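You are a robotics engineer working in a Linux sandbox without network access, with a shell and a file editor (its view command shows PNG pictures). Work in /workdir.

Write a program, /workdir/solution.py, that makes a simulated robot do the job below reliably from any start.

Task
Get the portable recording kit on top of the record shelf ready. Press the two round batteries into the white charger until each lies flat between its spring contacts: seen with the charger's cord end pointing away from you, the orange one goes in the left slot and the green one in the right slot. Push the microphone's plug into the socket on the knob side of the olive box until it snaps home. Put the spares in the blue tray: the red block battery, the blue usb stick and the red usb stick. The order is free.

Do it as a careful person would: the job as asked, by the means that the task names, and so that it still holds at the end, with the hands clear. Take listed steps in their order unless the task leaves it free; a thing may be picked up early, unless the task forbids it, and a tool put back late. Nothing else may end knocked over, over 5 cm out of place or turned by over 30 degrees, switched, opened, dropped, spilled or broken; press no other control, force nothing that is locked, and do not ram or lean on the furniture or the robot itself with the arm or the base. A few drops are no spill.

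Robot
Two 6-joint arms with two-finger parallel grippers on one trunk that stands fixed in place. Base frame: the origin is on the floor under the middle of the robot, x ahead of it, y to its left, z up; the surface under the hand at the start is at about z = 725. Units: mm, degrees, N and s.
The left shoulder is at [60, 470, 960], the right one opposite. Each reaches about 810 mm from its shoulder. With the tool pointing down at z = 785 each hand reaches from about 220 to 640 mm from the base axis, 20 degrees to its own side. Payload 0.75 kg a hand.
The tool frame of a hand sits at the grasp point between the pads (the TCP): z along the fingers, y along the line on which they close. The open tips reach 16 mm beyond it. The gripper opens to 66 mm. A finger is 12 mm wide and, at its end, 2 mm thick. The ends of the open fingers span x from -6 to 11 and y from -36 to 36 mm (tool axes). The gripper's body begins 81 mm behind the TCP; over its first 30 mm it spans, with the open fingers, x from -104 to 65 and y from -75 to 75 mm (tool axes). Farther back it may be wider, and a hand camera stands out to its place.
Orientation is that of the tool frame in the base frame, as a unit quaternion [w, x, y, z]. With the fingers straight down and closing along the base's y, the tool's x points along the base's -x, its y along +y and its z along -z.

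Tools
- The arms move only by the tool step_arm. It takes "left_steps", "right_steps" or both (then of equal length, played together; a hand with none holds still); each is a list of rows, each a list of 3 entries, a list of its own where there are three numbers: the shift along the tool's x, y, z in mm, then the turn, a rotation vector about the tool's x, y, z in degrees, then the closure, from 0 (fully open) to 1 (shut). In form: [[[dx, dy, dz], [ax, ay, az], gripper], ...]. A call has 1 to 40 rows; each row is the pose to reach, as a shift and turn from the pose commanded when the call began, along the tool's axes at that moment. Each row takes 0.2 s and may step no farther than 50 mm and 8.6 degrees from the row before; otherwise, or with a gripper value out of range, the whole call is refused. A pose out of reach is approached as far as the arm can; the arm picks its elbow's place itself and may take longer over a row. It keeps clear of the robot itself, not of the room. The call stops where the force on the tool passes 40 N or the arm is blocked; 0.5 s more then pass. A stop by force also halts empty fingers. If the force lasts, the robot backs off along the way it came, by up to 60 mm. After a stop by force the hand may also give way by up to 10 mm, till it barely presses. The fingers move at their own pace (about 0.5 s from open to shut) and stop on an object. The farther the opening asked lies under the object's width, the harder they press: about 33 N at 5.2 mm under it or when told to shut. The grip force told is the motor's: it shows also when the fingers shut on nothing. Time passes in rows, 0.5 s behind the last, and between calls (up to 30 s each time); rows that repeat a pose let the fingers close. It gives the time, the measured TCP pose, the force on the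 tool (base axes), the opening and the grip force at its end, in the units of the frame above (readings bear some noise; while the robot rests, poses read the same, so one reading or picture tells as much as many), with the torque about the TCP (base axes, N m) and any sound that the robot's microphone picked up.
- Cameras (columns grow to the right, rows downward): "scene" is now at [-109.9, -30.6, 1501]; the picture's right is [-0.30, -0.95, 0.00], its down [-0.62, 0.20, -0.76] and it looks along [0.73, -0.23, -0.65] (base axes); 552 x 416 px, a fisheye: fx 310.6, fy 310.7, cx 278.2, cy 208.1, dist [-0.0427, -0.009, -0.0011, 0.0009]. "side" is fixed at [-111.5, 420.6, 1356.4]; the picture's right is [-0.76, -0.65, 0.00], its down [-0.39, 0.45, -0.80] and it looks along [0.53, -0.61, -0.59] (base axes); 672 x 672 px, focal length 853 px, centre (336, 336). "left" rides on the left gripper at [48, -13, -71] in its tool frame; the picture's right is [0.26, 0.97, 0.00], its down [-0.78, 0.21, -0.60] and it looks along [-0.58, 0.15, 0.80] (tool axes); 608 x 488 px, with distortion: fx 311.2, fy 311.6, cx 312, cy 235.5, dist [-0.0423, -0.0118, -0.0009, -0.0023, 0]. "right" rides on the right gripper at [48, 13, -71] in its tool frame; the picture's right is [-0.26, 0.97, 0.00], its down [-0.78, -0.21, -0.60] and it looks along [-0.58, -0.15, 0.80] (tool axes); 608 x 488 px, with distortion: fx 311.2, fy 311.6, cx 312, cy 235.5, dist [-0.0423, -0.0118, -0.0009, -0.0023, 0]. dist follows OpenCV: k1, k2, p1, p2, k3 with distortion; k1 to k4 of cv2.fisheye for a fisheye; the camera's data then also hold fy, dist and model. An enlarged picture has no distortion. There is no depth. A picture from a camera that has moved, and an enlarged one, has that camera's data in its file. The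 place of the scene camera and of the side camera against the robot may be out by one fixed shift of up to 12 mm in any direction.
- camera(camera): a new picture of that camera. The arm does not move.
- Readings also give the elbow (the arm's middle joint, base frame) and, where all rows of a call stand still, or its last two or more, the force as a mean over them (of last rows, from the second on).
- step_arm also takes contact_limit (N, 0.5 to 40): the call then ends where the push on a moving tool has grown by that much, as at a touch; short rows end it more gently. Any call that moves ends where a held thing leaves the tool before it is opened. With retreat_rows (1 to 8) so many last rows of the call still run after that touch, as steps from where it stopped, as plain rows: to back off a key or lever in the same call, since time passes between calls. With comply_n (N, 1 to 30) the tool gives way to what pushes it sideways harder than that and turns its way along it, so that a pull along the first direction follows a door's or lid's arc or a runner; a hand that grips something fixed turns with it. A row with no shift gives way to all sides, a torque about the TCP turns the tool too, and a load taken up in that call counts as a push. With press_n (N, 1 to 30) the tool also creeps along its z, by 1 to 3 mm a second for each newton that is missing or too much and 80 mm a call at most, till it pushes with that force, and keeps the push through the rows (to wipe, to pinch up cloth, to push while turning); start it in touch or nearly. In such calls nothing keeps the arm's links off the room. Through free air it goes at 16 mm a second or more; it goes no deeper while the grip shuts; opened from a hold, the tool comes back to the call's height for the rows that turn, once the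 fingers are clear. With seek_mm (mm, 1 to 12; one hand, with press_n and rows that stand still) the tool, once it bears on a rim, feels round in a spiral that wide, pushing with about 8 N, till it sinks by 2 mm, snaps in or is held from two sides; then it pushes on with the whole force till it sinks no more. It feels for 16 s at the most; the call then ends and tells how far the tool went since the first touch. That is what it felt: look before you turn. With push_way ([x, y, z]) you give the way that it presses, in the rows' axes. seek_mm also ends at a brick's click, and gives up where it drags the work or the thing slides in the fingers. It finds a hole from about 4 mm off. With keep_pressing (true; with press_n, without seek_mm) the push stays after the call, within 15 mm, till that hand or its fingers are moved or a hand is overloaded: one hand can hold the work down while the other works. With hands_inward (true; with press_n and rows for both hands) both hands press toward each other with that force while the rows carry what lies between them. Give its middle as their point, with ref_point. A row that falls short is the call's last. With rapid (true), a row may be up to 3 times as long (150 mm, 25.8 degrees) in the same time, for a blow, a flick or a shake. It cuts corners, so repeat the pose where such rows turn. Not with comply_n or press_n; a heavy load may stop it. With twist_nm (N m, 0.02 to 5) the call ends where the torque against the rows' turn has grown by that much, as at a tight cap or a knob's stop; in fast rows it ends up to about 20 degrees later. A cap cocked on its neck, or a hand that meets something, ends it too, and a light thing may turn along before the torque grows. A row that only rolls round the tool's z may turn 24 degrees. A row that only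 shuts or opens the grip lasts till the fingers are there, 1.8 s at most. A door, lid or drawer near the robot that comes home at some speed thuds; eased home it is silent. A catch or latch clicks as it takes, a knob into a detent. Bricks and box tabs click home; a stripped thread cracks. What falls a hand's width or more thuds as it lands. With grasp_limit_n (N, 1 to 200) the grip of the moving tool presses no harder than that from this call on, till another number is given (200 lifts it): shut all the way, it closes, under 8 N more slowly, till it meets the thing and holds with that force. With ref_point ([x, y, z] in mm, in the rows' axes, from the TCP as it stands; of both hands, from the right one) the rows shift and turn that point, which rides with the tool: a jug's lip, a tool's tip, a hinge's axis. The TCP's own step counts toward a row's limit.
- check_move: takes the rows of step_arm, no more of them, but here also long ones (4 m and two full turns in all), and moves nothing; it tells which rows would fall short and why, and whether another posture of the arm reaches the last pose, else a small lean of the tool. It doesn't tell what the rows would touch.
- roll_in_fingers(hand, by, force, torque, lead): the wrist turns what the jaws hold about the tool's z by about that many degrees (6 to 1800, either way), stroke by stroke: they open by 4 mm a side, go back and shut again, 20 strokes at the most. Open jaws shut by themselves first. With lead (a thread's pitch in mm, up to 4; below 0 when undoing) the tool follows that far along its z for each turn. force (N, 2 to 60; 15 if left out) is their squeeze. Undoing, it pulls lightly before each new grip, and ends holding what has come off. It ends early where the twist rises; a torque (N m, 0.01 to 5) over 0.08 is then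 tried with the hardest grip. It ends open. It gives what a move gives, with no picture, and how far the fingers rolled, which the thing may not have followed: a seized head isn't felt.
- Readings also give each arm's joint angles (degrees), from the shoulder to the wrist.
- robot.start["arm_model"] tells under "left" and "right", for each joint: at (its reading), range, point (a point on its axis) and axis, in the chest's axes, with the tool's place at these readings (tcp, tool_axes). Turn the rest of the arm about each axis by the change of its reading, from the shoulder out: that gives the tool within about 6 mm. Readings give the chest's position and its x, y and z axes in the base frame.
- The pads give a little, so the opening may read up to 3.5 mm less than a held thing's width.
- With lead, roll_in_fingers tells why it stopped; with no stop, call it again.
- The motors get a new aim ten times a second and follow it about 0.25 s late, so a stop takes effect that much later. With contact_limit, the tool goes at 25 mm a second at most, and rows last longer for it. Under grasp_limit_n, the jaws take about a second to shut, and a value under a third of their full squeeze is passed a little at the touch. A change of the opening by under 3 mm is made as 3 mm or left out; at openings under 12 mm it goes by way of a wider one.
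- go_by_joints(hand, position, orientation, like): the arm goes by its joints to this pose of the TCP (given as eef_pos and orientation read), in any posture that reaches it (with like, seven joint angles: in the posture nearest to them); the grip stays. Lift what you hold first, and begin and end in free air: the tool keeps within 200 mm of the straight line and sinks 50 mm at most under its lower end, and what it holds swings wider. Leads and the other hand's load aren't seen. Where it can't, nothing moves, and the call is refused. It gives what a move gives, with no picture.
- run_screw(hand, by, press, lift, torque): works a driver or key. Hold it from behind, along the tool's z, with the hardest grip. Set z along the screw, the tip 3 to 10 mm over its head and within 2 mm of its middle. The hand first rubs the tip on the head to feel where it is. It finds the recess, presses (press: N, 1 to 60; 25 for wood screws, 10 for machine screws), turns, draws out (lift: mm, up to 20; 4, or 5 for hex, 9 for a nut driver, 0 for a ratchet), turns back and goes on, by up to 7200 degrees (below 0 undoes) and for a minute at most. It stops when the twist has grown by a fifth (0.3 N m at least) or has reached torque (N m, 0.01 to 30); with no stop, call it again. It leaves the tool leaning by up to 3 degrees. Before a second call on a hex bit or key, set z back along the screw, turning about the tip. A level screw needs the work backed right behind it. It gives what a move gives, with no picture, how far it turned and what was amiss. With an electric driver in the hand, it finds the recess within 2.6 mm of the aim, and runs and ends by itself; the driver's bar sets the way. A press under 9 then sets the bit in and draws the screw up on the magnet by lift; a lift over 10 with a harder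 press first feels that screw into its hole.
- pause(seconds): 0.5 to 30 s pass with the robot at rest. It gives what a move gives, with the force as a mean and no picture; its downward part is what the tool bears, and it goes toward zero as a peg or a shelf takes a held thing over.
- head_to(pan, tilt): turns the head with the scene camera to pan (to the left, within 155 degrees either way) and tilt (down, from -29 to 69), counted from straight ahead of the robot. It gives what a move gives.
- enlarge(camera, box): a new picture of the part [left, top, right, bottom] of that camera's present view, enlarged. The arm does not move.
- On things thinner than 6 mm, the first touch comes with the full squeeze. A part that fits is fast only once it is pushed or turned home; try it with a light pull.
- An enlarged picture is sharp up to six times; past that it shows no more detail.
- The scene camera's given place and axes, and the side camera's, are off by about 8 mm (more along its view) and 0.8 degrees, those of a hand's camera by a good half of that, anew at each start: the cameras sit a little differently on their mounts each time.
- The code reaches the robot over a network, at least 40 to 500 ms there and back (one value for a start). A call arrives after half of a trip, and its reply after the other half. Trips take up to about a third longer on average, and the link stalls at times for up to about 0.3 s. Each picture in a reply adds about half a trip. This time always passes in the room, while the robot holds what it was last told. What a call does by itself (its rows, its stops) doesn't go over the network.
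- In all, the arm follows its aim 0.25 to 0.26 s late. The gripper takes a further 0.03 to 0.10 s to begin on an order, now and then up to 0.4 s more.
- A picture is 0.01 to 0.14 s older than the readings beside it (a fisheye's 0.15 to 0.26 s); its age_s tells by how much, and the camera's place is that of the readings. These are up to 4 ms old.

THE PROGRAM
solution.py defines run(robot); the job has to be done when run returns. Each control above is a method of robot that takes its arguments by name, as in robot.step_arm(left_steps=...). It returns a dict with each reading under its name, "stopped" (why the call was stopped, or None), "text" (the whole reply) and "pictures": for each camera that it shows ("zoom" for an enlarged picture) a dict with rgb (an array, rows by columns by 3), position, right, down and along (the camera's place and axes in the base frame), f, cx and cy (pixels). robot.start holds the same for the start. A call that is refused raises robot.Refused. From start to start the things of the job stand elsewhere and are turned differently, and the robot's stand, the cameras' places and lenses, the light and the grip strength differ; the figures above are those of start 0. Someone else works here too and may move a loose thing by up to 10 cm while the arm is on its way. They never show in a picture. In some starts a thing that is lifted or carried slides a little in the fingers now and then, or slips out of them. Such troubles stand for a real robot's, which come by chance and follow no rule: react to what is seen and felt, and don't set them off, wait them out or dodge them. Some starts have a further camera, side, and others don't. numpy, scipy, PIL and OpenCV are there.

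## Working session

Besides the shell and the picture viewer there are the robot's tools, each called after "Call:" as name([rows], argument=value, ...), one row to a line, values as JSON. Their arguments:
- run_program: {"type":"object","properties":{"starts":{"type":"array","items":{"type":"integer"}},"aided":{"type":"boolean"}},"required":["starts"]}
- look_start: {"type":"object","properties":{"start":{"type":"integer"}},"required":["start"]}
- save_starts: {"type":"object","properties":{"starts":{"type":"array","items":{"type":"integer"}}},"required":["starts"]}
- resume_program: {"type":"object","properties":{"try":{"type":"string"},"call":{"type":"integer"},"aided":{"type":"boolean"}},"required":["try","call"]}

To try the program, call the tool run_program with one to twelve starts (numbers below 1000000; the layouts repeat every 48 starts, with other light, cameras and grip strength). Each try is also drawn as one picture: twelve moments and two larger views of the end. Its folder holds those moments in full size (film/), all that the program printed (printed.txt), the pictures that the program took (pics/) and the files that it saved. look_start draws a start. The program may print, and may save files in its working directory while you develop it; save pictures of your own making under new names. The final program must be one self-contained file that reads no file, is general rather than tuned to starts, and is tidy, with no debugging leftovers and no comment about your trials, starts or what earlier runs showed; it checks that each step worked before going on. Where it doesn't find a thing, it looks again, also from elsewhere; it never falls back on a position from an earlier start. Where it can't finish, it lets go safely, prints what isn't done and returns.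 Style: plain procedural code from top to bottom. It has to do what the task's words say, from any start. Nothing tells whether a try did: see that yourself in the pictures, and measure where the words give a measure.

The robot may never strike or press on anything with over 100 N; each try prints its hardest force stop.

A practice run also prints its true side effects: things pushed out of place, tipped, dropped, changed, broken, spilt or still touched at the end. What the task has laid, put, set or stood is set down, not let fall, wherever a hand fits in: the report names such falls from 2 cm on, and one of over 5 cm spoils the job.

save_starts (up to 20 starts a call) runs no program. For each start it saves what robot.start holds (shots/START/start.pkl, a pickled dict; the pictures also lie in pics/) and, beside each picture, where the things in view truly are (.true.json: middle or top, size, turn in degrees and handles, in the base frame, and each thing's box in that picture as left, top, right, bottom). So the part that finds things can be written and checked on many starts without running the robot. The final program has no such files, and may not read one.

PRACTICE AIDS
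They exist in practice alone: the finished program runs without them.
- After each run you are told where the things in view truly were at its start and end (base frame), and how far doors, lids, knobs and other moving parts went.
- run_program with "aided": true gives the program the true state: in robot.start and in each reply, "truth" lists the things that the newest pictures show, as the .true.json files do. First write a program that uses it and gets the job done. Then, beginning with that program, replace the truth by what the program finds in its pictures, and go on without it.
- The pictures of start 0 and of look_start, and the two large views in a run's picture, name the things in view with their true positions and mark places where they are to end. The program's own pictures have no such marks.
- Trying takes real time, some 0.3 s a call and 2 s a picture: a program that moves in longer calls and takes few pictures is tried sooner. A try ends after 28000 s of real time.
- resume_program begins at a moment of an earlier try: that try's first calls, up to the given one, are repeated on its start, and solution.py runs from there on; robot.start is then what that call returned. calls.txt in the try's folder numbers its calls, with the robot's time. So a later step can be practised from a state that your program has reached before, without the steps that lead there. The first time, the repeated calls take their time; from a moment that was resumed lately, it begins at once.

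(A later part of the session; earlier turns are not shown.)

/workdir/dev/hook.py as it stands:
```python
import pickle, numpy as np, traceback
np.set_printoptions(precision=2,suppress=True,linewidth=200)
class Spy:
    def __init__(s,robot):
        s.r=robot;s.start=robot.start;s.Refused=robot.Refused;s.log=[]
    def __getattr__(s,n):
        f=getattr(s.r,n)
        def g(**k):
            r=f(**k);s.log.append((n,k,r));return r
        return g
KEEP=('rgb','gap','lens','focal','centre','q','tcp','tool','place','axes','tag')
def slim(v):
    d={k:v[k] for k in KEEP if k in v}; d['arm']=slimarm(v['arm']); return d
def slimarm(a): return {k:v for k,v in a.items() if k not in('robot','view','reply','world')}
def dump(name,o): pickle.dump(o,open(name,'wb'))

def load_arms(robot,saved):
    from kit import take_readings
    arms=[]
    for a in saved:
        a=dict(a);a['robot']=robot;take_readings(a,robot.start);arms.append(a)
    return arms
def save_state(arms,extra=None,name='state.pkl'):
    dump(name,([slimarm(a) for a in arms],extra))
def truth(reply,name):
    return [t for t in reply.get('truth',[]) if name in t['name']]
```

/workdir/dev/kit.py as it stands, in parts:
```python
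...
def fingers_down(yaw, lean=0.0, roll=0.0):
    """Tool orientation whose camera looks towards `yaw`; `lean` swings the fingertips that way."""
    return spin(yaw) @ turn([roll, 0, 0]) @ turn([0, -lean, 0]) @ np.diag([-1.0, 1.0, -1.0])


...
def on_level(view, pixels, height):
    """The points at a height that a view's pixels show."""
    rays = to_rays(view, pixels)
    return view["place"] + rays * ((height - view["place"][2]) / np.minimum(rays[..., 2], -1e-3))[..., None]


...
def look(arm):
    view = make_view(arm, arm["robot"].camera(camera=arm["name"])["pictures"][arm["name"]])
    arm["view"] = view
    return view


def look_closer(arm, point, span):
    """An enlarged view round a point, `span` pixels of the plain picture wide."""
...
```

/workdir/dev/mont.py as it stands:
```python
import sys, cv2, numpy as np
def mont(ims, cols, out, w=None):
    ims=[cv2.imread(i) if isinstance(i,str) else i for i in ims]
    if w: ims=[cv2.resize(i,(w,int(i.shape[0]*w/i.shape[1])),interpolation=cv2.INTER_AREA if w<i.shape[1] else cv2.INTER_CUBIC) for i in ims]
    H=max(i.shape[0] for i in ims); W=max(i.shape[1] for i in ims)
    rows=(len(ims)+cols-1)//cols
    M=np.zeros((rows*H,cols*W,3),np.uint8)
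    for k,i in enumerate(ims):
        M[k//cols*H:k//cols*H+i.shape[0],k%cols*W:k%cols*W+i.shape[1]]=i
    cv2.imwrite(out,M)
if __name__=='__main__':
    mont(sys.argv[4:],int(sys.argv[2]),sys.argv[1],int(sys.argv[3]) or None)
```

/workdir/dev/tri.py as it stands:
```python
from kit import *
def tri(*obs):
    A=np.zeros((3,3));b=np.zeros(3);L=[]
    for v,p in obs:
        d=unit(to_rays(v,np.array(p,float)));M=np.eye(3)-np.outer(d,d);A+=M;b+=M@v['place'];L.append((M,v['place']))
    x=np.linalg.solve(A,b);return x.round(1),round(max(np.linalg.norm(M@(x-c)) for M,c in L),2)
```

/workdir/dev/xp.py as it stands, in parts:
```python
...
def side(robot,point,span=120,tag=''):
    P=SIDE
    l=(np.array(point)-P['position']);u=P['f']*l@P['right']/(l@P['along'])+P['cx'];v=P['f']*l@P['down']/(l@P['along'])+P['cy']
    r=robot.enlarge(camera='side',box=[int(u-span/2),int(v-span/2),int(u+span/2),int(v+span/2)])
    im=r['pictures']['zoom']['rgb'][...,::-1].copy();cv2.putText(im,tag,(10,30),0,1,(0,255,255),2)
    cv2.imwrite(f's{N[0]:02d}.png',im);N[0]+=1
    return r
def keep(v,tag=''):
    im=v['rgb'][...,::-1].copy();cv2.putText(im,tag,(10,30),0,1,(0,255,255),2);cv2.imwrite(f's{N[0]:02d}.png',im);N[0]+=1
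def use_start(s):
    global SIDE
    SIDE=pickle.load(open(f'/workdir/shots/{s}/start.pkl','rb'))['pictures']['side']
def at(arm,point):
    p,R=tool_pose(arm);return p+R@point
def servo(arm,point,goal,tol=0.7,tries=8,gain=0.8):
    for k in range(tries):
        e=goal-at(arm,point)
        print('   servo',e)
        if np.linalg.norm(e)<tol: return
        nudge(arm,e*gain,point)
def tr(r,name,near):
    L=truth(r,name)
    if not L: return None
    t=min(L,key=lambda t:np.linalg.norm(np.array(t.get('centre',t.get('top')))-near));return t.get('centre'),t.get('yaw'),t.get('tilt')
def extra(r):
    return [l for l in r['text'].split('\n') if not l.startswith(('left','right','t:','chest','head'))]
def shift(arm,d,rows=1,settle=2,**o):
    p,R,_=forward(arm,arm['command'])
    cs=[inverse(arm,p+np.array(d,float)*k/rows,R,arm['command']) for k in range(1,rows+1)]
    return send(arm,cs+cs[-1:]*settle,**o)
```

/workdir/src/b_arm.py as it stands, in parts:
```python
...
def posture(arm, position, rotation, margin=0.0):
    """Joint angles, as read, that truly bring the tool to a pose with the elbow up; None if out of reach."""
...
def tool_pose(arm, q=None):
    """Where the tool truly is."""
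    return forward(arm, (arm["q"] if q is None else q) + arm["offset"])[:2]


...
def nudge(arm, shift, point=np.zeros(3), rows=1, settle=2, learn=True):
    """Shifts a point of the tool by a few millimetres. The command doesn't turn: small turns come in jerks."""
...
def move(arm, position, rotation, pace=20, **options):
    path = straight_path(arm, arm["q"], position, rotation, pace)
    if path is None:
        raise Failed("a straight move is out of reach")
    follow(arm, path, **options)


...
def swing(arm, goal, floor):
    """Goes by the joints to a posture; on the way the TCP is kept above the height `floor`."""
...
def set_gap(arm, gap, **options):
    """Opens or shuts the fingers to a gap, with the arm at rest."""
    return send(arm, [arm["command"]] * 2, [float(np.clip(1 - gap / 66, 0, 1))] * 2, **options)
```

Call:
resume_program(try="012_start0", call=145, aided=true)

```text
start 0: the program ran to its end; ended at 271 s after 19 calls; force stops 0; side effects: cell is still touched; picture: runs/013_start0/film.png
truly, at the start (base frame, mm): rechargeable battery middle [361.0, -87.0, 732.0], turned 101.0 degrees; first charger slot top [449.0, -57.0, 743.0], turned 90.0 degrees; rechargeable battery middle [301.0, -62.0, 732.0], turned 154.0 degrees; second charger slot top [411.0, -57.0, 743.0], turned 90.0 degrees; usb stick middle [351.0, 140.0, 729.0], turned 90.0 degrees; blue battery tray middle [451.0, 119.0, 732.0], turned -109.0 degrees; usb stick middle [571.0, 70.0, 729.0], turned 90.0 degrees; block battery middle [293.0, 178.0, 749.0], turned -24.0 degrees; microphone plug middle [358.0, -200.0, 731.0], turned 90.0 degrees; interface input socket middle [457.0, -164.0, 748.0], turned -90.0 degrees; battery charger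 middle [430.0, -50.0, 739.0], turned 180.0 degrees; interface gain knob middle [449.0, -200.0, 748.0], turned to 135.0 degrees (shut 0.0, open 270.0); interface volume knob middle [449.0, -280.0, 753.0], turned to 135.0 degrees (shut 0.0, open 270.0); olive audio interface middle [520.0, -230.0, 751.0], turned -90.0 degrees; microphone cord middle [419.0, -322.0, 742.0]; charger mains cord middle [542.0, -115.0, 729.0]
truly, at the end (base frame, mm): rechargeable battery middle [361.0, -87.0, 732.0], turned 101.0 degrees; first charger slot top [436.0, -66.0, 743.0], turned 95.0 degrees; rechargeable battery middle [396.0, -70.0, 758.0], turned 94.0 degrees; second charger slot top [399.0, -69.0, 743.0], turned 95.0 degrees; usb stick middle [351.0, 140.0, 729.0], turned 90.0 degrees; blue battery tray middle [451.0, 119.0, 732.0], turned -109.0 degrees; usb stick middle [571.0, 70.0, 729.0], turned 90.0 degrees; block battery middle [293.0, 178.0, 749.0], turned -24.0 degrees; microphone plug middle [358.0, -200.0, 731.0], turned 90.0 degrees; battery charger middle [417.0, -60.0, 739.0], turned -175.0 degrees; interface gain knob middle [449.0, -200.0, 748.0], turned to 135.0 degrees (shut 0.0, open 270.0); charger mains cord middle [542.0, -117.0, 729.0]; charger mains plug middle [594.0, -50.0, 736.0], turned 90.0 degrees; olive audio interface middle [520.0, -230.0, 751.0], turned -90.0 degrees; interface volume knob middle [449.0, -280.0, 753.0], turned to 135.0 degrees (shut 0.0, open 270.0); microphone cord middle [419.0, -322.0, 742.0]
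truly, parts that move: interface gain knob turns from 0 (shut) to 270 (open) degrees: 135 at the start, 135 to 135 on the way, 135 at the end; interface volume knob turns from 0 (shut) to 270 (open) degrees: 135 at the start, 135 to 135 on the way, 135 at the end
e battery', 'centre': [361.0, -87.0, 732.0], 'size': [50.0, 14.0, 14.0], 'yaw': 101.0, 'tilt': 0, 'foot_top_z': [725.0, 739.0]}, {'name': 'rechargeable battery', 'centre': [402.0, -64.0, 750.0], 'size': [50.0, 14.0, 14.0], 'yaw': 94.0, 'tilt': 0, 'foot_top_z': [743.0, 757.0]}] [{'name': 'first charger slot', 'top': [440.0, -60.0, 743.0], 'size': [53.0, 17.0], 'yaw': 94.0}, {'name': 'second charger slot', 'top': [402.0, -62.0, 743.0], 'size': [53.0, 17.0], 'yaw': 94.0}]
   servo [  0.1   -1.25 -11.16]
   servo [ 0.16 -0.89 -2.15]
   servo [-0.17 -0.29 -0.51]
   servo [-0.17 -0.29 -5.51]
   servo [ 0.67  0.97 -0.13]
grip [401.41 -64.03 750.72] [3.  4.9 5.5] 12.9 ([401.0, -63.0, 750.0], 94.0, 1) ([421.0, -54.0, 739.0], -176.0, 0) [] {"right joints allow a turn about the tool's z of", 'right_mean force', 'left_mean force'}
0 [401.41 -64.03 750.72] [2.7 4.3 4. ] 12.9 ([401.0, -63.0, 750.0], 94.0, 1) ([421.0, -54.0, 739.0], -176.0, 0) [] {"right joints allow a turn about the tool's z of", 'right_mean force', 'left_mean force'}
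1 [400.33 -65.42 750.86] [-3.3 -3.2 -0.4] 12.9 ([401.0, -64.0, 750.0], 94.0, 1) ([420.0, -55.0, 739.0], -176.0, 0) [] {"right joints allow a turn about the tool's z of", 'right_mean force', 'left_mean force'}
2 [399.11 -67.03 751.1 ] [-5.9 -5.6 -1.1] 12.9 ([399.0, -66.0, 750.0], 94.0, 2) ([419.0, -56.0, 739.0], -176.0, 0) [] {"right joints allow a turn about the tool's z of", 'right_mean force', 'left_mean force'}
3 [398.43 -67.81 751.21] [ 2.7  2.9 -5.6] 12.9 ([399.0, -67.0, 751.0], 94.0, 2) ([418.0, -57.0, 739.0], -176.0, 0) [] {"right joints allow a turn about the tool's z of", 'right_mean force', 'left_mean force'}
4 [397.24 -69.3  751.81] [ 1.1  2.  -7.1] 12.9 ([397.0, -68.0, 751.0], 94.0, 3) ([417.0, -59.0, 739.0], -175.0, 0) [] {"right joints allow a turn about the tool's z of", 'right_mean force', 'left_mean force'}
5 [396.32 -70.36 752.44] [-0.6 -0.1 -7.5] 12.9 ([397.0, -70.0, 752.0], 94.0, 3) ([417.0, -60.0, 739.0], -175.0, 0) [] {"right joints allow a turn about the tool's z of", 'right_mean force', 'left_mean force'}
6 [395.89 -71.24 754.11] [-0.6  0.1 -8.3] 12.9 ([396.0, -70.0, 753.0], 94.0, 3) ([417.0, -60.0, 739.0], -175.0, 0) [] {"right joints allow a turn about the tool's z of", 'right_mean force', 'left_mean force'}
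7 [396.28 -70.84 758.15] [ 2.1  3.3 -8.9] 12.9 ([396.0, -70.0, 758.0], 94.0, 3) ([417.0, -60.0, 739.0], -175.0, 0) [] {"right joints allow a turn about the tool's z of", 'right_mean force', 'left_mean force'}
```

```bash
cd /workdir; cat > solution.py <<'E'
import sys
sys.path.insert(0,'/workdir/dev')
from xp import *
def run(robot):
    use_start(0)
    saved,(h,_,_)=pickle.load(open('/workdir/runs/009_start0/state.pkl','rb'))
    arms=load_arms(robot,saved);arm=arms[1];ex=[]
    L=20
    G=np.array([3,0,11.]);b=np.array([363,-200,731.]);R=fingers_down(180,L)
    swing(arm,posture(arm,b-R@G+[0,0,60],R),820);set_gap(arm,34)
    ex.append(look(arm));keep(ex[-1]);ex.append(look_closer(arm,b-[12,0,0],200));keep(ex[-1])
    move(arm,b-R@G+[0,0,8],R);servo(arm,G,b+[0,0,5],1.5);servo(arm,G,b+[0,0,.5],1)
    r=set_gap(arm,0);r=set_gap(arm,0);print(at(arm,G),arm['gap'])
    r=side(robot,b,tag='grip');print(tr(r,'microphone plug',b))
    move(arm,b-R@G+[0,0,50],R);print(arm['gap'])
    ex.append(look(arm));keep(ex[-1])
    s=np.array([385,-164,748.]);R=fingers_down(0,L)
    swing(arm,posture(arm,s-R@G+[-10,0,35],R),770)
    ex.append(look(arm));keep(ex[-1])
    move(arm,s-R@G+[0,0,4],R);servo(arm,G,s)
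    ex.append(look(arm));keep(ex[-1]);ex.append(look_closer(arm,np.array([440,-164,748.]),140));keep(ex[-1])
    r=side(robot,s+[30,0,0],tag='hover');print(tr(r,'microphone plug',s),at(arm,G))
    left=arms[0]
    Rl=fingers_down(-70,25);q=posture(left,np.array([380,-20,840.]),Rl);print(q)
    swing(left,q,850)
    ex.append(look(left));keep(ex[-1]);ex.append(look_closer(left,s+[35,0,0],150));keep(ex[-1])
    save_state(arms,(h,None,[slim(v) for v in ex]))
E
```

```text
(no output)
```

Call:
resume_program(try="009_start0", call=75, aided=true)

```text
start 0: the program ran to its end; ended at 202 s after 26 calls; force stops 0; side effects: mic plug is still touched; picture: runs/014_start0/film.png
truly, at the start (base frame, mm): rechargeable battery middle [361.0, -87.0, 732.0], turned 101.0 degrees; first charger slot top [449.0, -57.0, 743.0], turned 90.0 degrees; rechargeable battery middle [301.0, -62.0, 732.0], turned 154.0 degrees; second charger slot top [411.0, -57.0, 743.0], turned 90.0 degrees; usb stick middle [351.0, 140.0, 729.0], turned 90.0 degrees; blue battery tray middle [451.0, 119.0, 732.0], turned -109.0 degrees; usb stick middle [571.0, 70.0, 729.0], turned 90.0 degrees; block battery middle [293.0, 178.0, 749.0], turned -24.0 degrees; microphone plug middle [358.0, -200.0, 731.0], turned 90.0 degrees; interface input socket middle [457.0, -164.0, 748.0], turned -90.0 degrees; battery charger middle [430.0, -50.0, 739.0], turned 180.0 degrees; interface gain knob middle [449.0, -200.0, 748.0], turned to 135.0 degrees (shut 0.0, open 270.0); interface volume knob middle [449.0, -280.0, 753.0], turned to 135.0 degrees (shut 0.0, open 270.0); olive audio interface middle [520.0, -230.0, 751.0], turned -90.0 degrees; microphone cord middle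 [419.0, -322.0, 742.0]; charger mains cord middle [542.0, -115.0, 729.0]
truly, at the end (base frame, mm): rechargeable battery middle [361.0, -87.0, 732.0], turned 101.0 degrees; first charger slot top [449.0, -57.0, 743.0], turned 90.0 degrees; rechargeable battery middle [301.0, -62.0, 732.0], turned 154.0 degrees; second charger slot top [411.0, -57.0, 743.0], turned 90.0 degrees; usb stick middle [351.0, 140.0, 729.0], turned 90.0 degrees; blue battery tray middle [451.0, 119.0, 732.0], turned -109.0 degrees; usb stick middle [571.0, 70.0, 729.0], turned 90.0 degrees; block battery middle [293.0, 178.0, 749.0], turned -24.0 degrees; microphone plug middle [391.0, -163.0, 747.0], turned -89.0 degrees; interface input socket middle [457.0, -164.0, 748.0], turned -90.0 degrees; interface gain knob middle [449.0, -200.0, 747.0], turned to 135.0 degrees (shut 0.0, open 270.0); battery charger middle [430.0, -50.0, 739.0], turned 180.0 degrees; interface volume knob middle [449.0, -280.0, 752.0], turned to 135.0 degrees (shut 0.0, open 270.0); olive audio interface middle [520.0, -230.0, 751.0], turned -90.0 degrees; microphone cord middle [387.0, -324.0, 740.0]; charger mains cord middle [542.0, -115.0, 729.0]
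truly, parts that move: interface gain knob turns from 0 (shut) to 270 (open) degrees: 135 at the start, 135 to 135 on the way, 135 at the end; interface volume knob turns from 0 (shut) to 270 (open) degrees: 135 at the start, 135 to 135 on the way, 135 at the end
   servo [ 2.34 -0.55 -1.15]
   servo [-1.02 -1.21 -1.04]
   servo [0.69 0.52 0.54]
   servo [ 0.69  0.52 -3.96]
   servo [ 0.09  0.38 -1.34]
   servo [ 0.   -0.03 -0.8 ]
[ 363.37 -199.18  732.65] 10.5
([358.0, -200.0, 732.0], 90.0, 90)
10.5
   servo [-0.38 -2.96 -6.33]
   servo [0.92 1.01 0.47]
   servo [-0.08 -0.39  0.12]
([390.0, -163.0, 747.0], -89.0, 90) [ 385.08 -163.61  747.88]
[ 54.16  38.97  77.54  11.98  39.21 -19.13]
```

```bash
cd /workdir; python3 dev/mont.py view/a.png 4 480 runs/014_start0/s*.png; tail -1 runs/014_start0/calls.txt
```

```text
101 201.3 s enlarge
```

View /workdir/view/a.png

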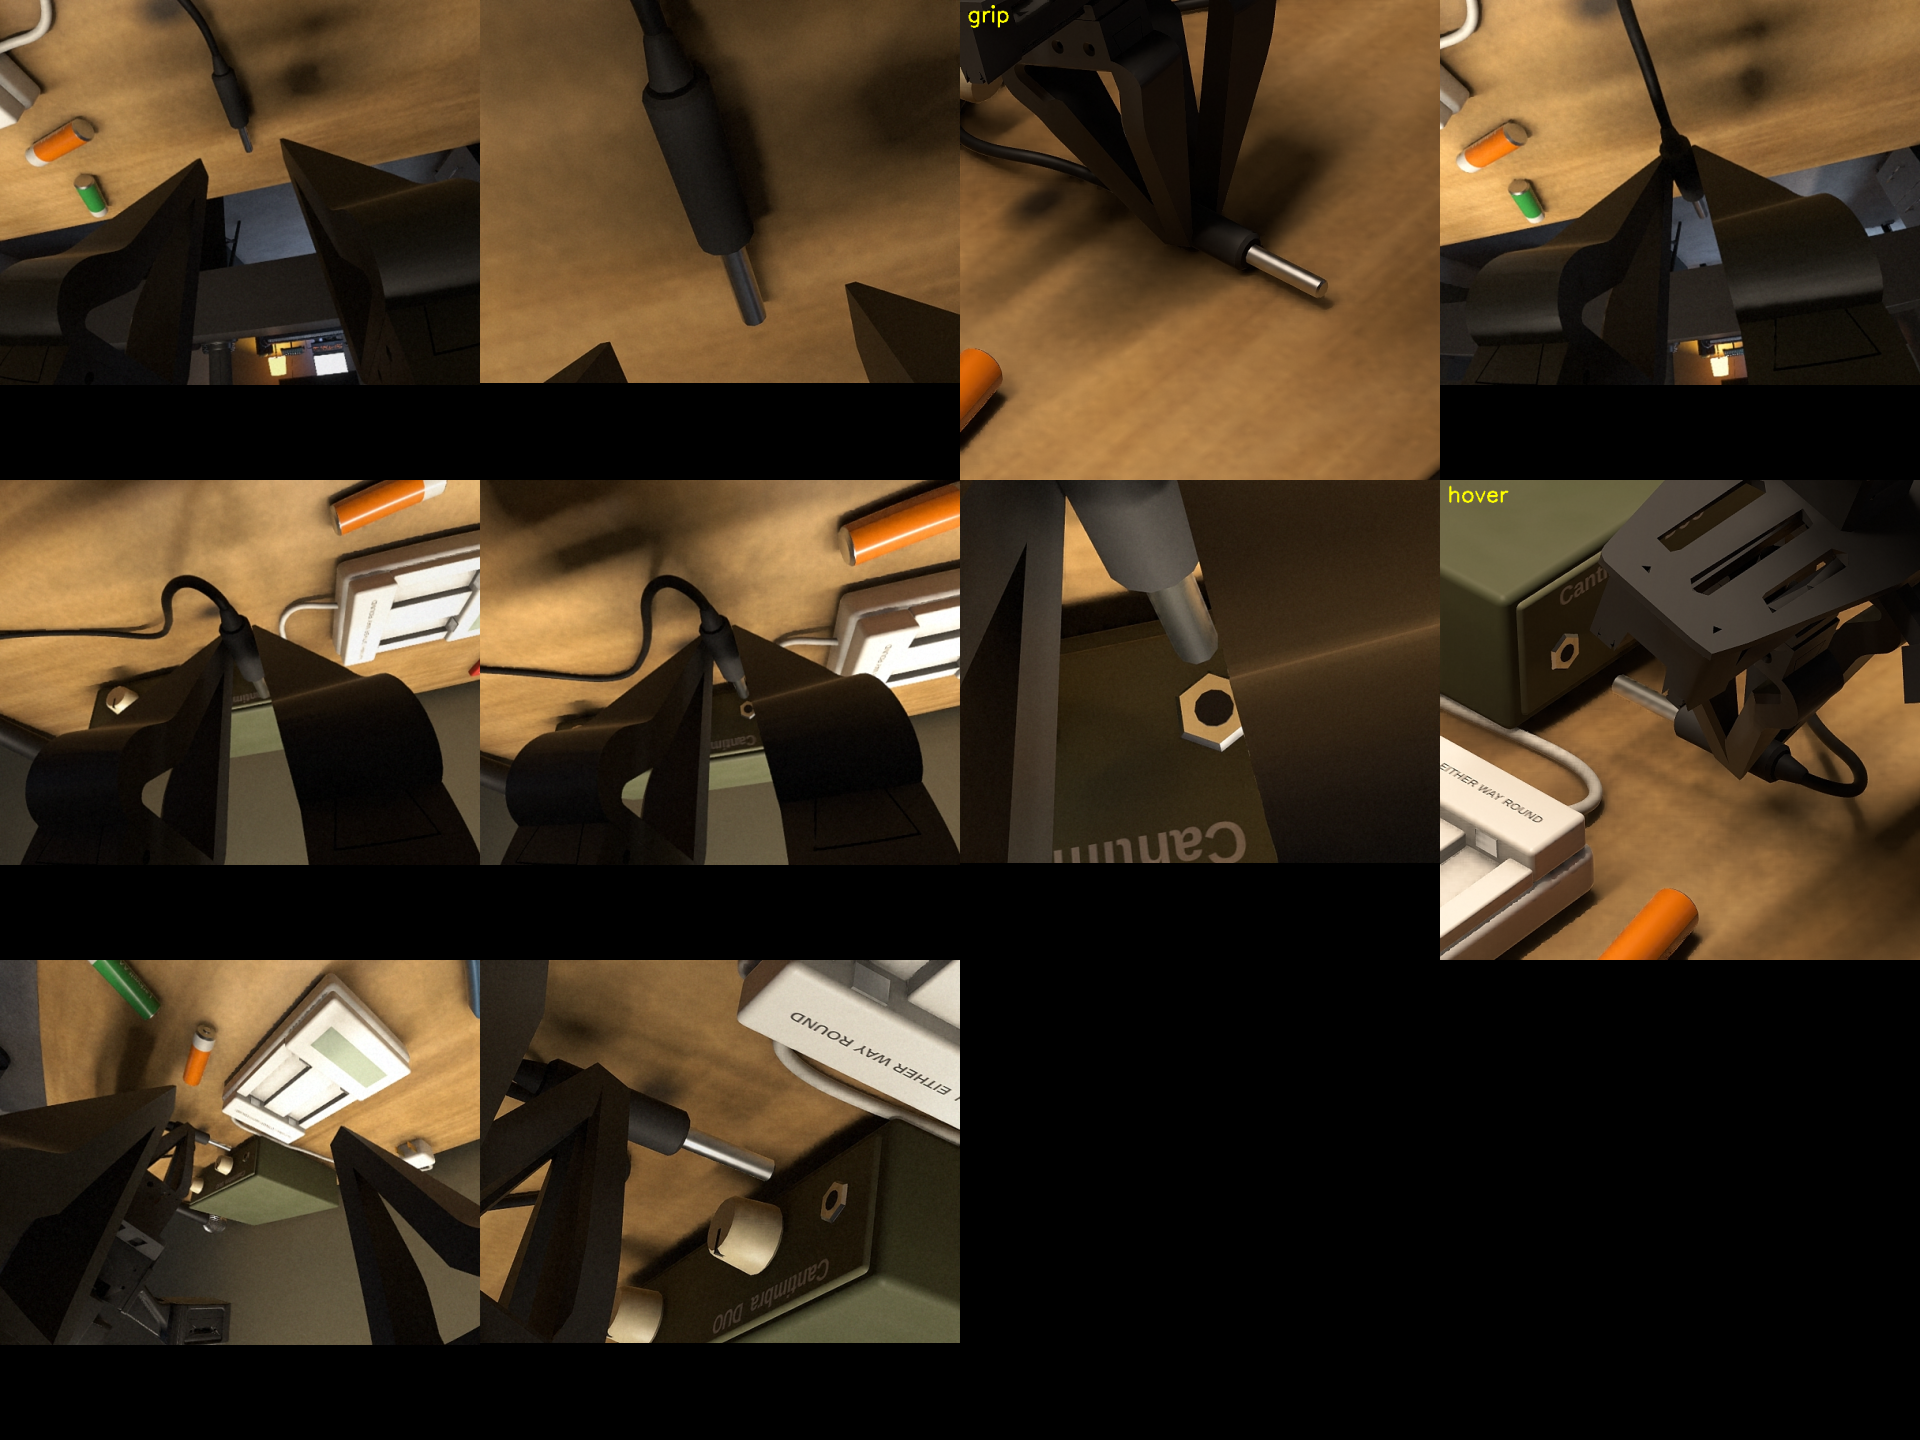

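```bash
cd /workdir; python3 - <<'E'
import pickle,cv2,sys
sys.path.insert(0,'/workdir/dev')
from tri import *
from mont import mont
arms,(h,views,ex)=pickle.load(open('/workdir/runs/014_start0/state.pkl','rb'))
k=608/480
P=lambda i,x,y:(ex[i],(x*k,y*k))
print('tip',tri(P(5,240,168),P(7,288,210)))
print('hole',tri(P(5,254,227),P(7,352,241)))
print('front',tri(P(5,207,88),P(7,198,174)))
print(on_level(ex[1],np.array([[272*k,315*k],[247*k,240*k],[193*k,80*k],[175*k,35*k]]),731.).round(1))
mont([ex[i]['rgb'][...,::-1].copy() for i in (5,7)],2,'view/a.png',900)
E
```

```text
tip (array([ 433.3, -163. ,  747.6]), np.float64(0.16))
hole (array([ 454.6, -164.6,  747.5]), np.float64(0.18))
front (array([ 407. , -162.3,  749.1]), np.float64(0.94))
[[ 313.8 -198.5  731. ]
 [ 338.2 -198.6  731. ]
 [ 375.  -198.8  731. ]
 [ 383.  -198.4  731. ]]
```

```bash
cd /workdir; cat > solution.py <<'E'
import sys
sys.path.insert(0,'/workdir/dev')
from xp import *
def run(robot):
    use_start(0)
    saved,(h,_,ex)=pickle.load(open('/workdir/runs/014_start0/state.pkl','rb'))
    arms=load_arms(robot,saved);left,arm=arms
    v=ex[5];T=v['tool'].T@(np.array([433.3,-163,747.6])-v['tcp']);s=np.array([454.6,-164.6,747.5])
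    look(left);K=set(robot.start)|{"right joints allow a turn about the tool's z of", 'right_mean force', 'left_mean force'}
    def rep(tag,pic=False):
        if pic: keep(look_closer(left,s-[20,0,0],150),tag)
        r=arm['reply'];R=tool_pose(arm)[1]
        print(tag,at(arm,T)-s,round(np.degrees(np.arcsin(R[0,2])),1),arm['force'],tr(r,'microphone plug',s),tr(r,'olive',s)[:2],extra(r),set(r)-K or '')
    servo(arm,T,s-[10,0,0],1.5);servo(arm,T,s-[3,0,0],.7);rep('front',True)
    for k in range(16):
        shift(arm,[3,0,0]);rep(str(k),k in(2,6,10,15))
        if arm['reply']['stopped']: break
    save_state(arms,(h,T,s))
E
```

```text
(no output)
```

Call:
resume_program(try="014_start0", call=101, aided=true)

```text
start 0: the program ran to its end; ended at 231 s after 26 calls; force stops 0; side effects: mic plug is still touched; picture: runs/015_start0/film.png
truly, at the start (base frame, mm): rechargeable battery middle [361.0, -87.0, 732.0], turned 101.0 degrees; first charger slot top [449.0, -57.0, 743.0], turned 90.0 degrees; rechargeable battery middle [301.0, -62.0, 732.0], turned 154.0 degrees; second charger slot top [411.0, -57.0, 743.0], turned 90.0 degrees; usb stick middle [351.0, 140.0, 729.0], turned 90.0 degrees; blue battery tray middle [451.0, 119.0, 732.0], turned -109.0 degrees; usb stick middle [571.0, 70.0, 729.0], turned 90.0 degrees; block battery middle [293.0, 178.0, 749.0], turned -24.0 degrees; microphone plug middle [358.0, -200.0, 731.0], turned 90.0 degrees; interface input socket middle [457.0, -164.0, 748.0], turned -90.0 degrees; battery charger middle [430.0, -50.0, 739.0], turned 180.0 degrees; interface gain knob middle [449.0, -200.0, 748.0], turned to 135.0 degrees (shut 0.0, open 270.0); interface volume knob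 middle [449.0, -280.0, 753.0], turned to 135.0 degrees (shut 0.0, open 270.0); olive audio interface middle [520.0, -230.0, 751.0], turned -90.0 degrees; microphone cord middle [419.0, -322.0, 742.0]; charger mains cord middle [542.0, -115.0, 729.0]
truly, at the end (base frame, mm): rechargeable battery middle [361.0, -87.0, 732.0], turned 101.0 degrees; first charger slot top [449.0, -57.0, 743.0], turned 90.0 degrees; rechargeable battery middle [301.0, -62.0, 732.0], turned 154.0 degrees; second charger slot top [411.0, -57.0, 743.0], turned 90.0 degrees; usb stick middle [351.0, 140.0, 729.0], turned 90.0 degrees; blue battery tray middle [451.0, 119.0, 732.0], turned -109.0 degrees; usb stick middle [571.0, 70.0, 729.0], turned 90.0 degrees; block battery middle [293.0, 178.0, 749.0], turned -24.0 degrees; microphone plug middle [453.0, -160.0, 747.0], turned -89.0 degrees; interface input socket middle [474.0, -160.0, 748.0], turned -95.0 degrees; interface gain knob middle [463.0, -195.0, 747.0], turned to 135.0 degrees (shut 0.0, open 270.0); battery charger middle [430.0, -50.0, 739.0], turned 180.0 degrees; charger mains cord middle [542.0, -115.0, 729.0]; olive audio interface middle [531.0, -231.0, 751.0], turned -95.0 degrees; interface volume knob middle [456.0, -275.0, 752.0], turned to 135.0 degrees (shut 0.0, open 270.0); microphone cord middle [404.0, -328.0, 739.0]
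truly, parts that move: interface gain knob turns from 0 (shut) to 270 (open) degrees: 135 at the start, 135 to 135 on the way, 135 at the end; interface volume knob turns from 0 (shut) to 270 (open) degrees: 135 at the start, 135 to 135 on the way, 135 at the end
   servo [10.47 -2.13 -0.23]
   servo [ 0.53 -1.47 -0.03]
   servo [0.84 0.49 0.53]
   servo [7.84 0.49 0.53]
   servo [ 2.03  0.05 -1.24]
   servo [-0.14  0.58 -0.06]
front [-2.86 -0.58  0.06] 20.1 [-10.   -7.7   5. ] ([409.0, -166.0, 747.0], -89.0, 90) ([520.0, -230.0, 751.0], -90.0) [] 
0 [0.18 0.63 0.22] 20.1 [-9.4 -9.4  5. ] ([412.0, -165.0, 747.0], -89.0, 90) ([520.0, -230.0, 751.0], -90.0) [] 
1 [3.61 0.79 0.09] 20.1 [-10.4  -9.8   4.7] ([415.0, -165.0, 747.0], -89.0, 90) ([520.0, -230.0, 751.0], -90.0) [] 
2 [5.93 1.2  0.17] 20.1 [-9.5 -9.5  3.9] ([418.0, -164.0, 747.0], -89.0, 90) ([520.0, -230.0, 751.0], -90.0) [] 
3 [9.66 0.3  0.29] 20.1 [-9.5 -8.6  4.2] ([421.0, -165.0, 747.0], -89.0, 90) ([520.0, -230.0, 751.0], -90.0) [] 
4 [12.31  0.53  0.42] 20.1 [-9.6 -9.7  4.5] ([424.0, -165.0, 748.0], -89.0, 90) ([520.0, -230.0, 751.0], -90.0) [] 
5 [15.18  1.13  0.32] 20.1 [-10.  -10.1   3.7] ([427.0, -164.0, 748.0], -89.0, 90) ([520.0, -230.0, 751.0], -90.0) [] 
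6 [17.47  0.51 -0.6 ] 20.1 [-10.3  -8.6   3.9] ([429.0, -165.0, 747.0], -89.0, 90) ([520.0, -230.0, 751.0], -90.0) [] 
7 [19.48  0.08 -0.9 ] 20.0 [-9.4 -9.2  4.1] ([431.0, -165.0, 747.0], -89.0, 90) ([520.0, -230.0, 751.0], -90.0) [] 
8 [23.09  1.31  0.16] 20.1 [-9.8 -7.8  3.9] ([435.0, -164.0, 747.0], -89.0, 90) ([520.0, -230.0, 751.0], -90.0) [] 
9 [25.11  2.11  0.09] 20.0 [-12.7  -8.5   5.7] ([437.0, -164.0, 747.0], -89.0, 90) ([520.0, -230.0, 751.0], -90.0) [] 
10 [26.31  3.11 -0.01] 19.9 [-13.1  -8.2   6.5] ([438.0, -163.0, 747.0], -89.0, 90) ([521.0, -230.0, 751.0], -91.0) [] 
11 [29.57  4.62  0.05] 19.9 [-14.4  -8.    5.5] ([441.0, -161.0, 747.0], -89.0, 90) ([523.0, -229.0, 751.0], -92.0) [] 
12 [32.63  5.94 -0.15] 20.0 [-14.6  -8.    5.3] ([444.0, -160.0, 747.0], -89.0, 90) ([525.0, -229.0, 751.0], -93.0) [] 
13 [35.17  5.82  0.03] 20.0 [-12.5  -6.5   6. ] ([447.0, -160.0, 747.0], -89.0, 90) ([527.0, -230.0, 751.0], -94.0) [] 
14 [38.75  5.51  0.16] 19.9 [-13.8  -7.2   5.5] ([450.0, -160.0, 747.0], -89.0, 90) ([530.0, -231.0, 751.0], -94.0) [] 
15 [41.18  5.94 -0.09] 19.9 [-14.   -7.4   6.9] ([453.0, -160.0, 747.0], -89.0, 90) ([531.0, -231.0, 751.0], -95.0) []
```

```bash
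cd /workdir; python3 dev/mont.py view/a.png 3 480 runs/015_start0/s*.png; tail -1 runs/015_start0/calls.txt
```

```text
127 230.3 s enlarge
```

View /workdir/view/a.png

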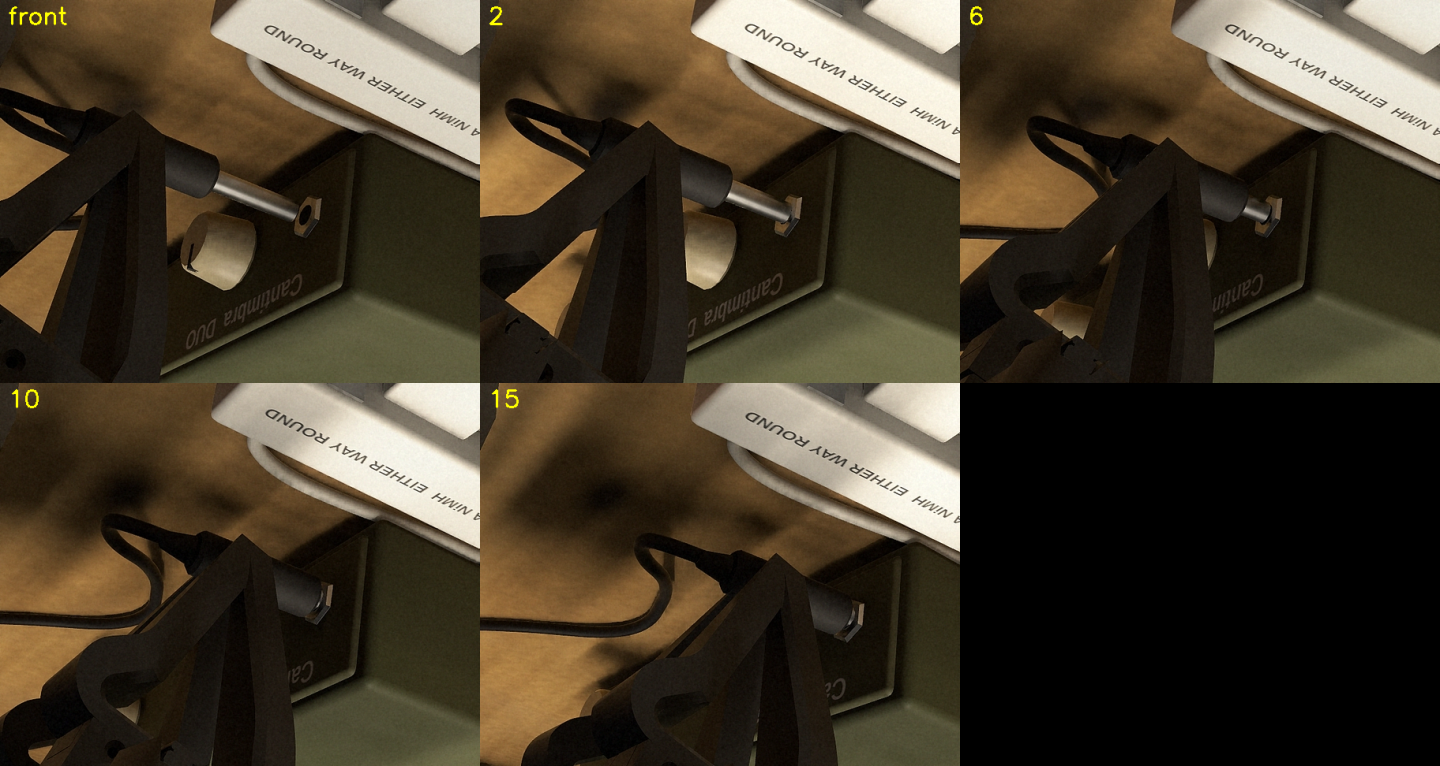

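```bash
cd /workdir; python3 - <<'E'
import json,glob,collections
C=collections.defaultdict(list)
for s in range(36):
    T={}
    for f in glob.glob(f'shots/{s}/pics/*.true.json'):
        d=json.load(open(f)); d=d if isinstance(d,list) else d.get('things',d)
        for t in d: T[t['name']]=t
    C[(tuple(T['olive audio interface']['centre']),T['olive audio interface']['yaw'],tuple(T['microphone plug']['centre']) if 'microphone plug' in T else None)].append(s)
for k,v in C.items(): print(k,v)
E
cat > solution.py <<'E'
import sys
sys.path.insert(0,'/workdir/dev')
from xp import *
def run(robot):
    use_start(0)
    saved,(h,_,ex)=pickle.load(open('/workdir/runs/014_start0/state.pkl','rb'))
    arms=load_arms(robot,saved);left,arm=arms
    v=ex[5];T=v['tool'].T@(np.array([433.3,-163,747.6])-v['tcp']);s=np.array([454.6,-164.6,747.5])
    look(left);K=set(robot.start)|{"right joints allow a turn about the tool's z of", 'right_mean force', 'left_mean force'}
    def rep(tag,pic=False):
        if pic: keep(look_closer(left,s-[20,0,0],150),tag)
        r=arm['reply'];R=tool_pose(arm)[1]
        print(tag,at(arm,T)-s,arm['force'],tr(r,'microphone plug',s),tr(r,'olive',s)[:2],extra(r),set(r)-K or '')
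    servo(arm,T,s-[10,0,0],1.5);servo(arm,T,s-[3,0,0],.7);rep('front')
    shift(arm,[11,0,0],3);rep('in',True)
    save_state(arms,(h,T,s),'in.pkl');print(len(open('calls.txt').readlines()) if __import__('os').path.exists('calls.txt') else '')
    for k in range(6):
        nudge(arm,np.array([0,1.5,0]),T,learn=False);rep('y%d'%k,k==5)
    for k in range(7):
        shift(arm,[0,0,-4]);rep('z%d'%k,k==6)
E
```

```text
((520.0, -230.0, 751.0), -90.0, (358.0, -200.0, 731.0)) [0, 1, 2, 3, 4, 7, 11, 13, 17, 18, 19, 20, 22, 23, 27, 30, 31, 33]
((520.0, -280.0, 751.0), -90.0, (358.0, -250.0, 731.0)) [5, 8, 9, 12, 16, 21, 25, 28, 32]
((520.0, -180.0, 751.0), -90.0, (358.0, -150.0, 731.0)) [6, 15, 29, 35]
((570.0, -230.0, 751.0), -90.0, (408.0, -200.0, 731.0)) [10, 14, 24]
((570.0, -180.0, 751.0), -90.0, (408.0, -150.0, 731.0)) [26, 34]
```

Call:
resume_program(try="014_start0", call=101, aided=true)

```text
start 0: the program ran to its end; ended at 228 s after 22 calls; force stops 0; side effects: mic plug is still touched; picture: runs/016_start0/film.png
truly, at the start (base frame, mm): rechargeable battery middle [361.0, -87.0, 732.0], turned 101.0 degrees; first charger slot top [449.0, -57.0, 743.0], turned 90.0 degrees; rechargeable battery middle [301.0, -62.0, 732.0], turned 154.0 degrees; second charger slot top [411.0, -57.0, 743.0], turned 90.0 degrees; usb stick middle [351.0, 140.0, 729.0], turned 90.0 degrees; blue battery tray middle [451.0, 119.0, 732.0], turned -109.0 degrees; usb stick middle [571.0, 70.0, 729.0], turned 90.0 degrees; block battery middle [293.0, 178.0, 749.0], turned -24.0 degrees; microphone plug middle [358.0, -200.0, 731.0], turned 90.0 degrees; interface input socket middle [457.0, -164.0, 748.0], turned -90.0 degrees; battery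 charger middle [430.0, -50.0, 739.0], turned 180.0 degrees; interface gain knob middle [449.0, -200.0, 748.0], turned to 135.0 degrees (shut 0.0, open 270.0); interface volume knob middle [449.0, -280.0, 753.0], turned to 135.0 degrees (shut 0.0, open 270.0); olive audio interface middle [520.0, -230.0, 751.0], turned -90.0 degrees; microphone cord middle [419.0, -322.0, 742.0]; charger mains cord middle [542.0, -115.0, 729.0]
truly, at the end (base frame, mm): rechargeable battery middle [361.0, -87.0, 732.0], turned 101.0 degrees; first charger slot top [449.0, -57.0, 743.0], turned 90.0 degrees; rechargeable battery middle [301.0, -62.0, 732.0], turned 154.0 degrees; second charger slot top [411.0, -57.0, 743.0], turned 90.0 degrees; usb stick middle [351.0, 140.0, 729.0], turned 90.0 degrees; blue battery tray middle [451.0, 119.0, 732.0], turned -109.0 degrees; usb stick middle [571.0, 70.0, 729.0], turned 90.0 degrees; block battery middle [293.0, 178.0, 749.0], turned -24.0 degrees; microphone plug middle [422.0, -154.0, 731.0], turned -90.0 degrees; interface input socket middle [457.0, -164.0, 748.0], turned -90.0 degrees; interface gain knob middle [449.0, -200.0, 748.0], turned to 135.0 degrees (shut 0.0, open 270.0); battery charger middle [430.0, -50.0, 739.0], turned 180.0 degrees; olive audio interface middle [520.0, -230.0, 751.0], turned -90.0 degrees; interface volume knob middle [448.0, -280.0, 752.0], turned to 135.0 degrees (shut 0.0, open 270.0); charger mains cord middle [542.0, -115.0, 729.0]; microphone cord middle [394.0, -326.0, 737.0]
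truly, parts that move: interface gain knob turns from 0 (shut) to 270 (open) degrees: 135 at the start, 135 to 135 on the way, 135 at the end; interface volume knob turns from 0 (shut) to 270 (open) degrees: 135 at the start, 135 to 135 on the way, 135 at the end
   servo [10.55 -2.24 -0.23]
   servo [ 0.84 -1.55  0.28]
   servo [0.45 0.13 0.29]
   servo [7.45 0.13 0.29]
   servo [ 2.01  0.04 -1.3 ]
   servo [-0.31  0.43  0.16]
front [-2.69 -0.43 -0.16] [-9.1 -8.5  5.2] ([409.0, -166.0, 747.0], -90.0, 90) ([520.0, -230.0, 751.0], -90.0) [] 
in [7.45 0.82 0.07] [-9.7 -9.9  4.5] ([419.0, -165.0, 747.0], -89.0, 90) ([520.0, -230.0, 751.0], -90.0) [] 

y0 [7.95 1.64 0.1 ] [ -7.4 -10.1   3.8] ([420.0, -164.0, 747.0], -89.0, 90) ([520.0, -230.0, 751.0], -90.0) [] 
y1 [8.04 3.71 0.3 ] [ -8.4 -11.    4.7] ([420.0, -162.0, 748.0], -89.0, 90) ([520.0, -230.0, 751.0], -90.0) [] 
y2 [7.89 4.63 0.49] [ -7.9 -11.5   4.2] ([420.0, -161.0, 748.0], -89.0, 90) ([520.0, -230.0, 751.0], -90.0) [] 
y3 [8.42 6.27 0.6 ] [ -8.3 -10.4   4.4] ([420.0, -159.0, 748.0], -90.0, 90) ([520.0, -230.0, 751.0], -90.0) [] 
y4 [7.85 7.95 0.85] [ -8.5 -11.    3.9] ([420.0, -157.0, 748.0], -90.0, 90) ([520.0, -230.0, 751.0], -90.0) [] 
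y5 [ 8.07  8.84 -0.04] [ -8.5 -11.8   3.9] ([420.0, -156.0, 747.0], -90.0, 90) ([520.0, -230.0, 751.0], -90.0) [] 
z0 [ 8.03  8.93 -2.65] [-2.5 -3.3  5.3] ([420.0, -156.0, 744.0], -90.0, 90) ([520.0, -230.0, 751.0], -90.0) [] 
z1 [ 7.97  9.38 -5.99] [-0.8 -1.9  5.8] ([420.0, -156.0, 741.0], -90.0, 90) ([520.0, -230.0, 751.0], -90.0) [] 
z2 [  7.59   8.93 -10.38] [-3.1 -4.   7. ] ([419.0, -156.0, 737.0], -90.0, 90) ([520.0, -230.0, 751.0], -90.0) [] 
z3 [  6.82   8.25 -15.67] [-6.8 -7.4  5.7] ([419.0, -157.0, 732.0], -90.0, 90) ([520.0, -230.0, 751.0], -90.0) [] 
z4 [  8.16   9.47 -15.77] [-8.4 -8.3 12.1] ([420.0, -156.0, 731.0], -90.0, 90) ([520.0, -230.0, 751.0], -90.0) [] 
z5 [  8.96   9.53 -15.84] [-11.4 -11.7  18.2] ([421.0, -155.0, 731.0], -90.0, 90) ([520.0, -230.0, 751.0], -90.0) [] 
z6 [ 10.37  10.67 -15.18] [-11.8 -11.2  23.8] ([422.0, -154.0, 731.0], -90.0, 91) ([520.0, -230.0, 751.0], -90.0) []
```

```bash
cd /workdir; python3 dev/mont.py view/a.png 3 480 runs/016_start0/s*.png; sed -n '102,114p' runs/016_start0/calls.txt
```

```text
102 201.7 s camera
103 203.1 s step_arm
104 204.5 s step_arm
105 205.8 s step_arm
106 207.2 s step_arm
107 209.0 s step_arm
108 209.2 s enlarge
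109 210.7 s step_arm
110 212.0 s step_arm
111 213.3 s step_arm
112 214.7 s step_arm
113 216.0 s step_arm
114 217.4 s step_arm
```

View /workdir/view/a.png

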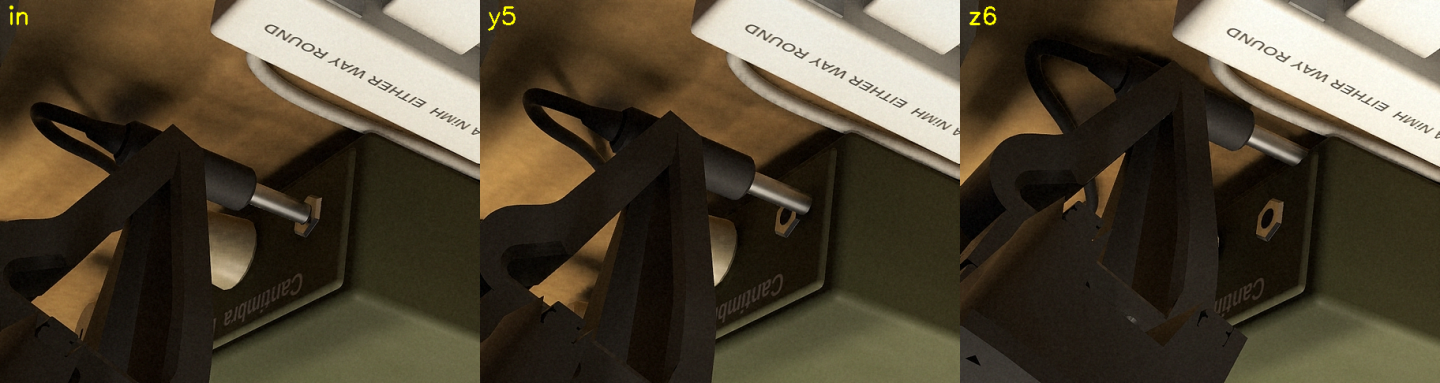

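```bash
cd /workdir; cat > solution.py <<'E'
import sys
sys.path.insert(0,'/workdir/dev')
from xp import *
def run(robot):
    use_start(0)
    saved,(h,T,s)=pickle.load(open('/workdir/runs/016_start0/in.pkl','rb'))
    arms=load_arms(robot,saved);left,arm=arms
    look(left);K=set(robot.start)|{"right joints allow a turn about the tool's z of", 'right_mean force', 'left_mean force'}
    def rep(tag,pic=False):
        if pic: keep(look_closer(left,s-[10,0,0],100),tag)
        r=arm['reply'];R=tool_pose(arm)[1]
        print(tag,at(arm,T)-s,arm['force'],tr(r,'microphone plug',s),tr(r,'socket',s)[:2],extra(r),set(r)-K or '')
    shift(arm,[28,0,0],1);rep('push',True)
    for k in range(5):
        shift(arm,[-5,0,0]);rep('back%d'%k,k==4)
E
```

```text
(no output)
```

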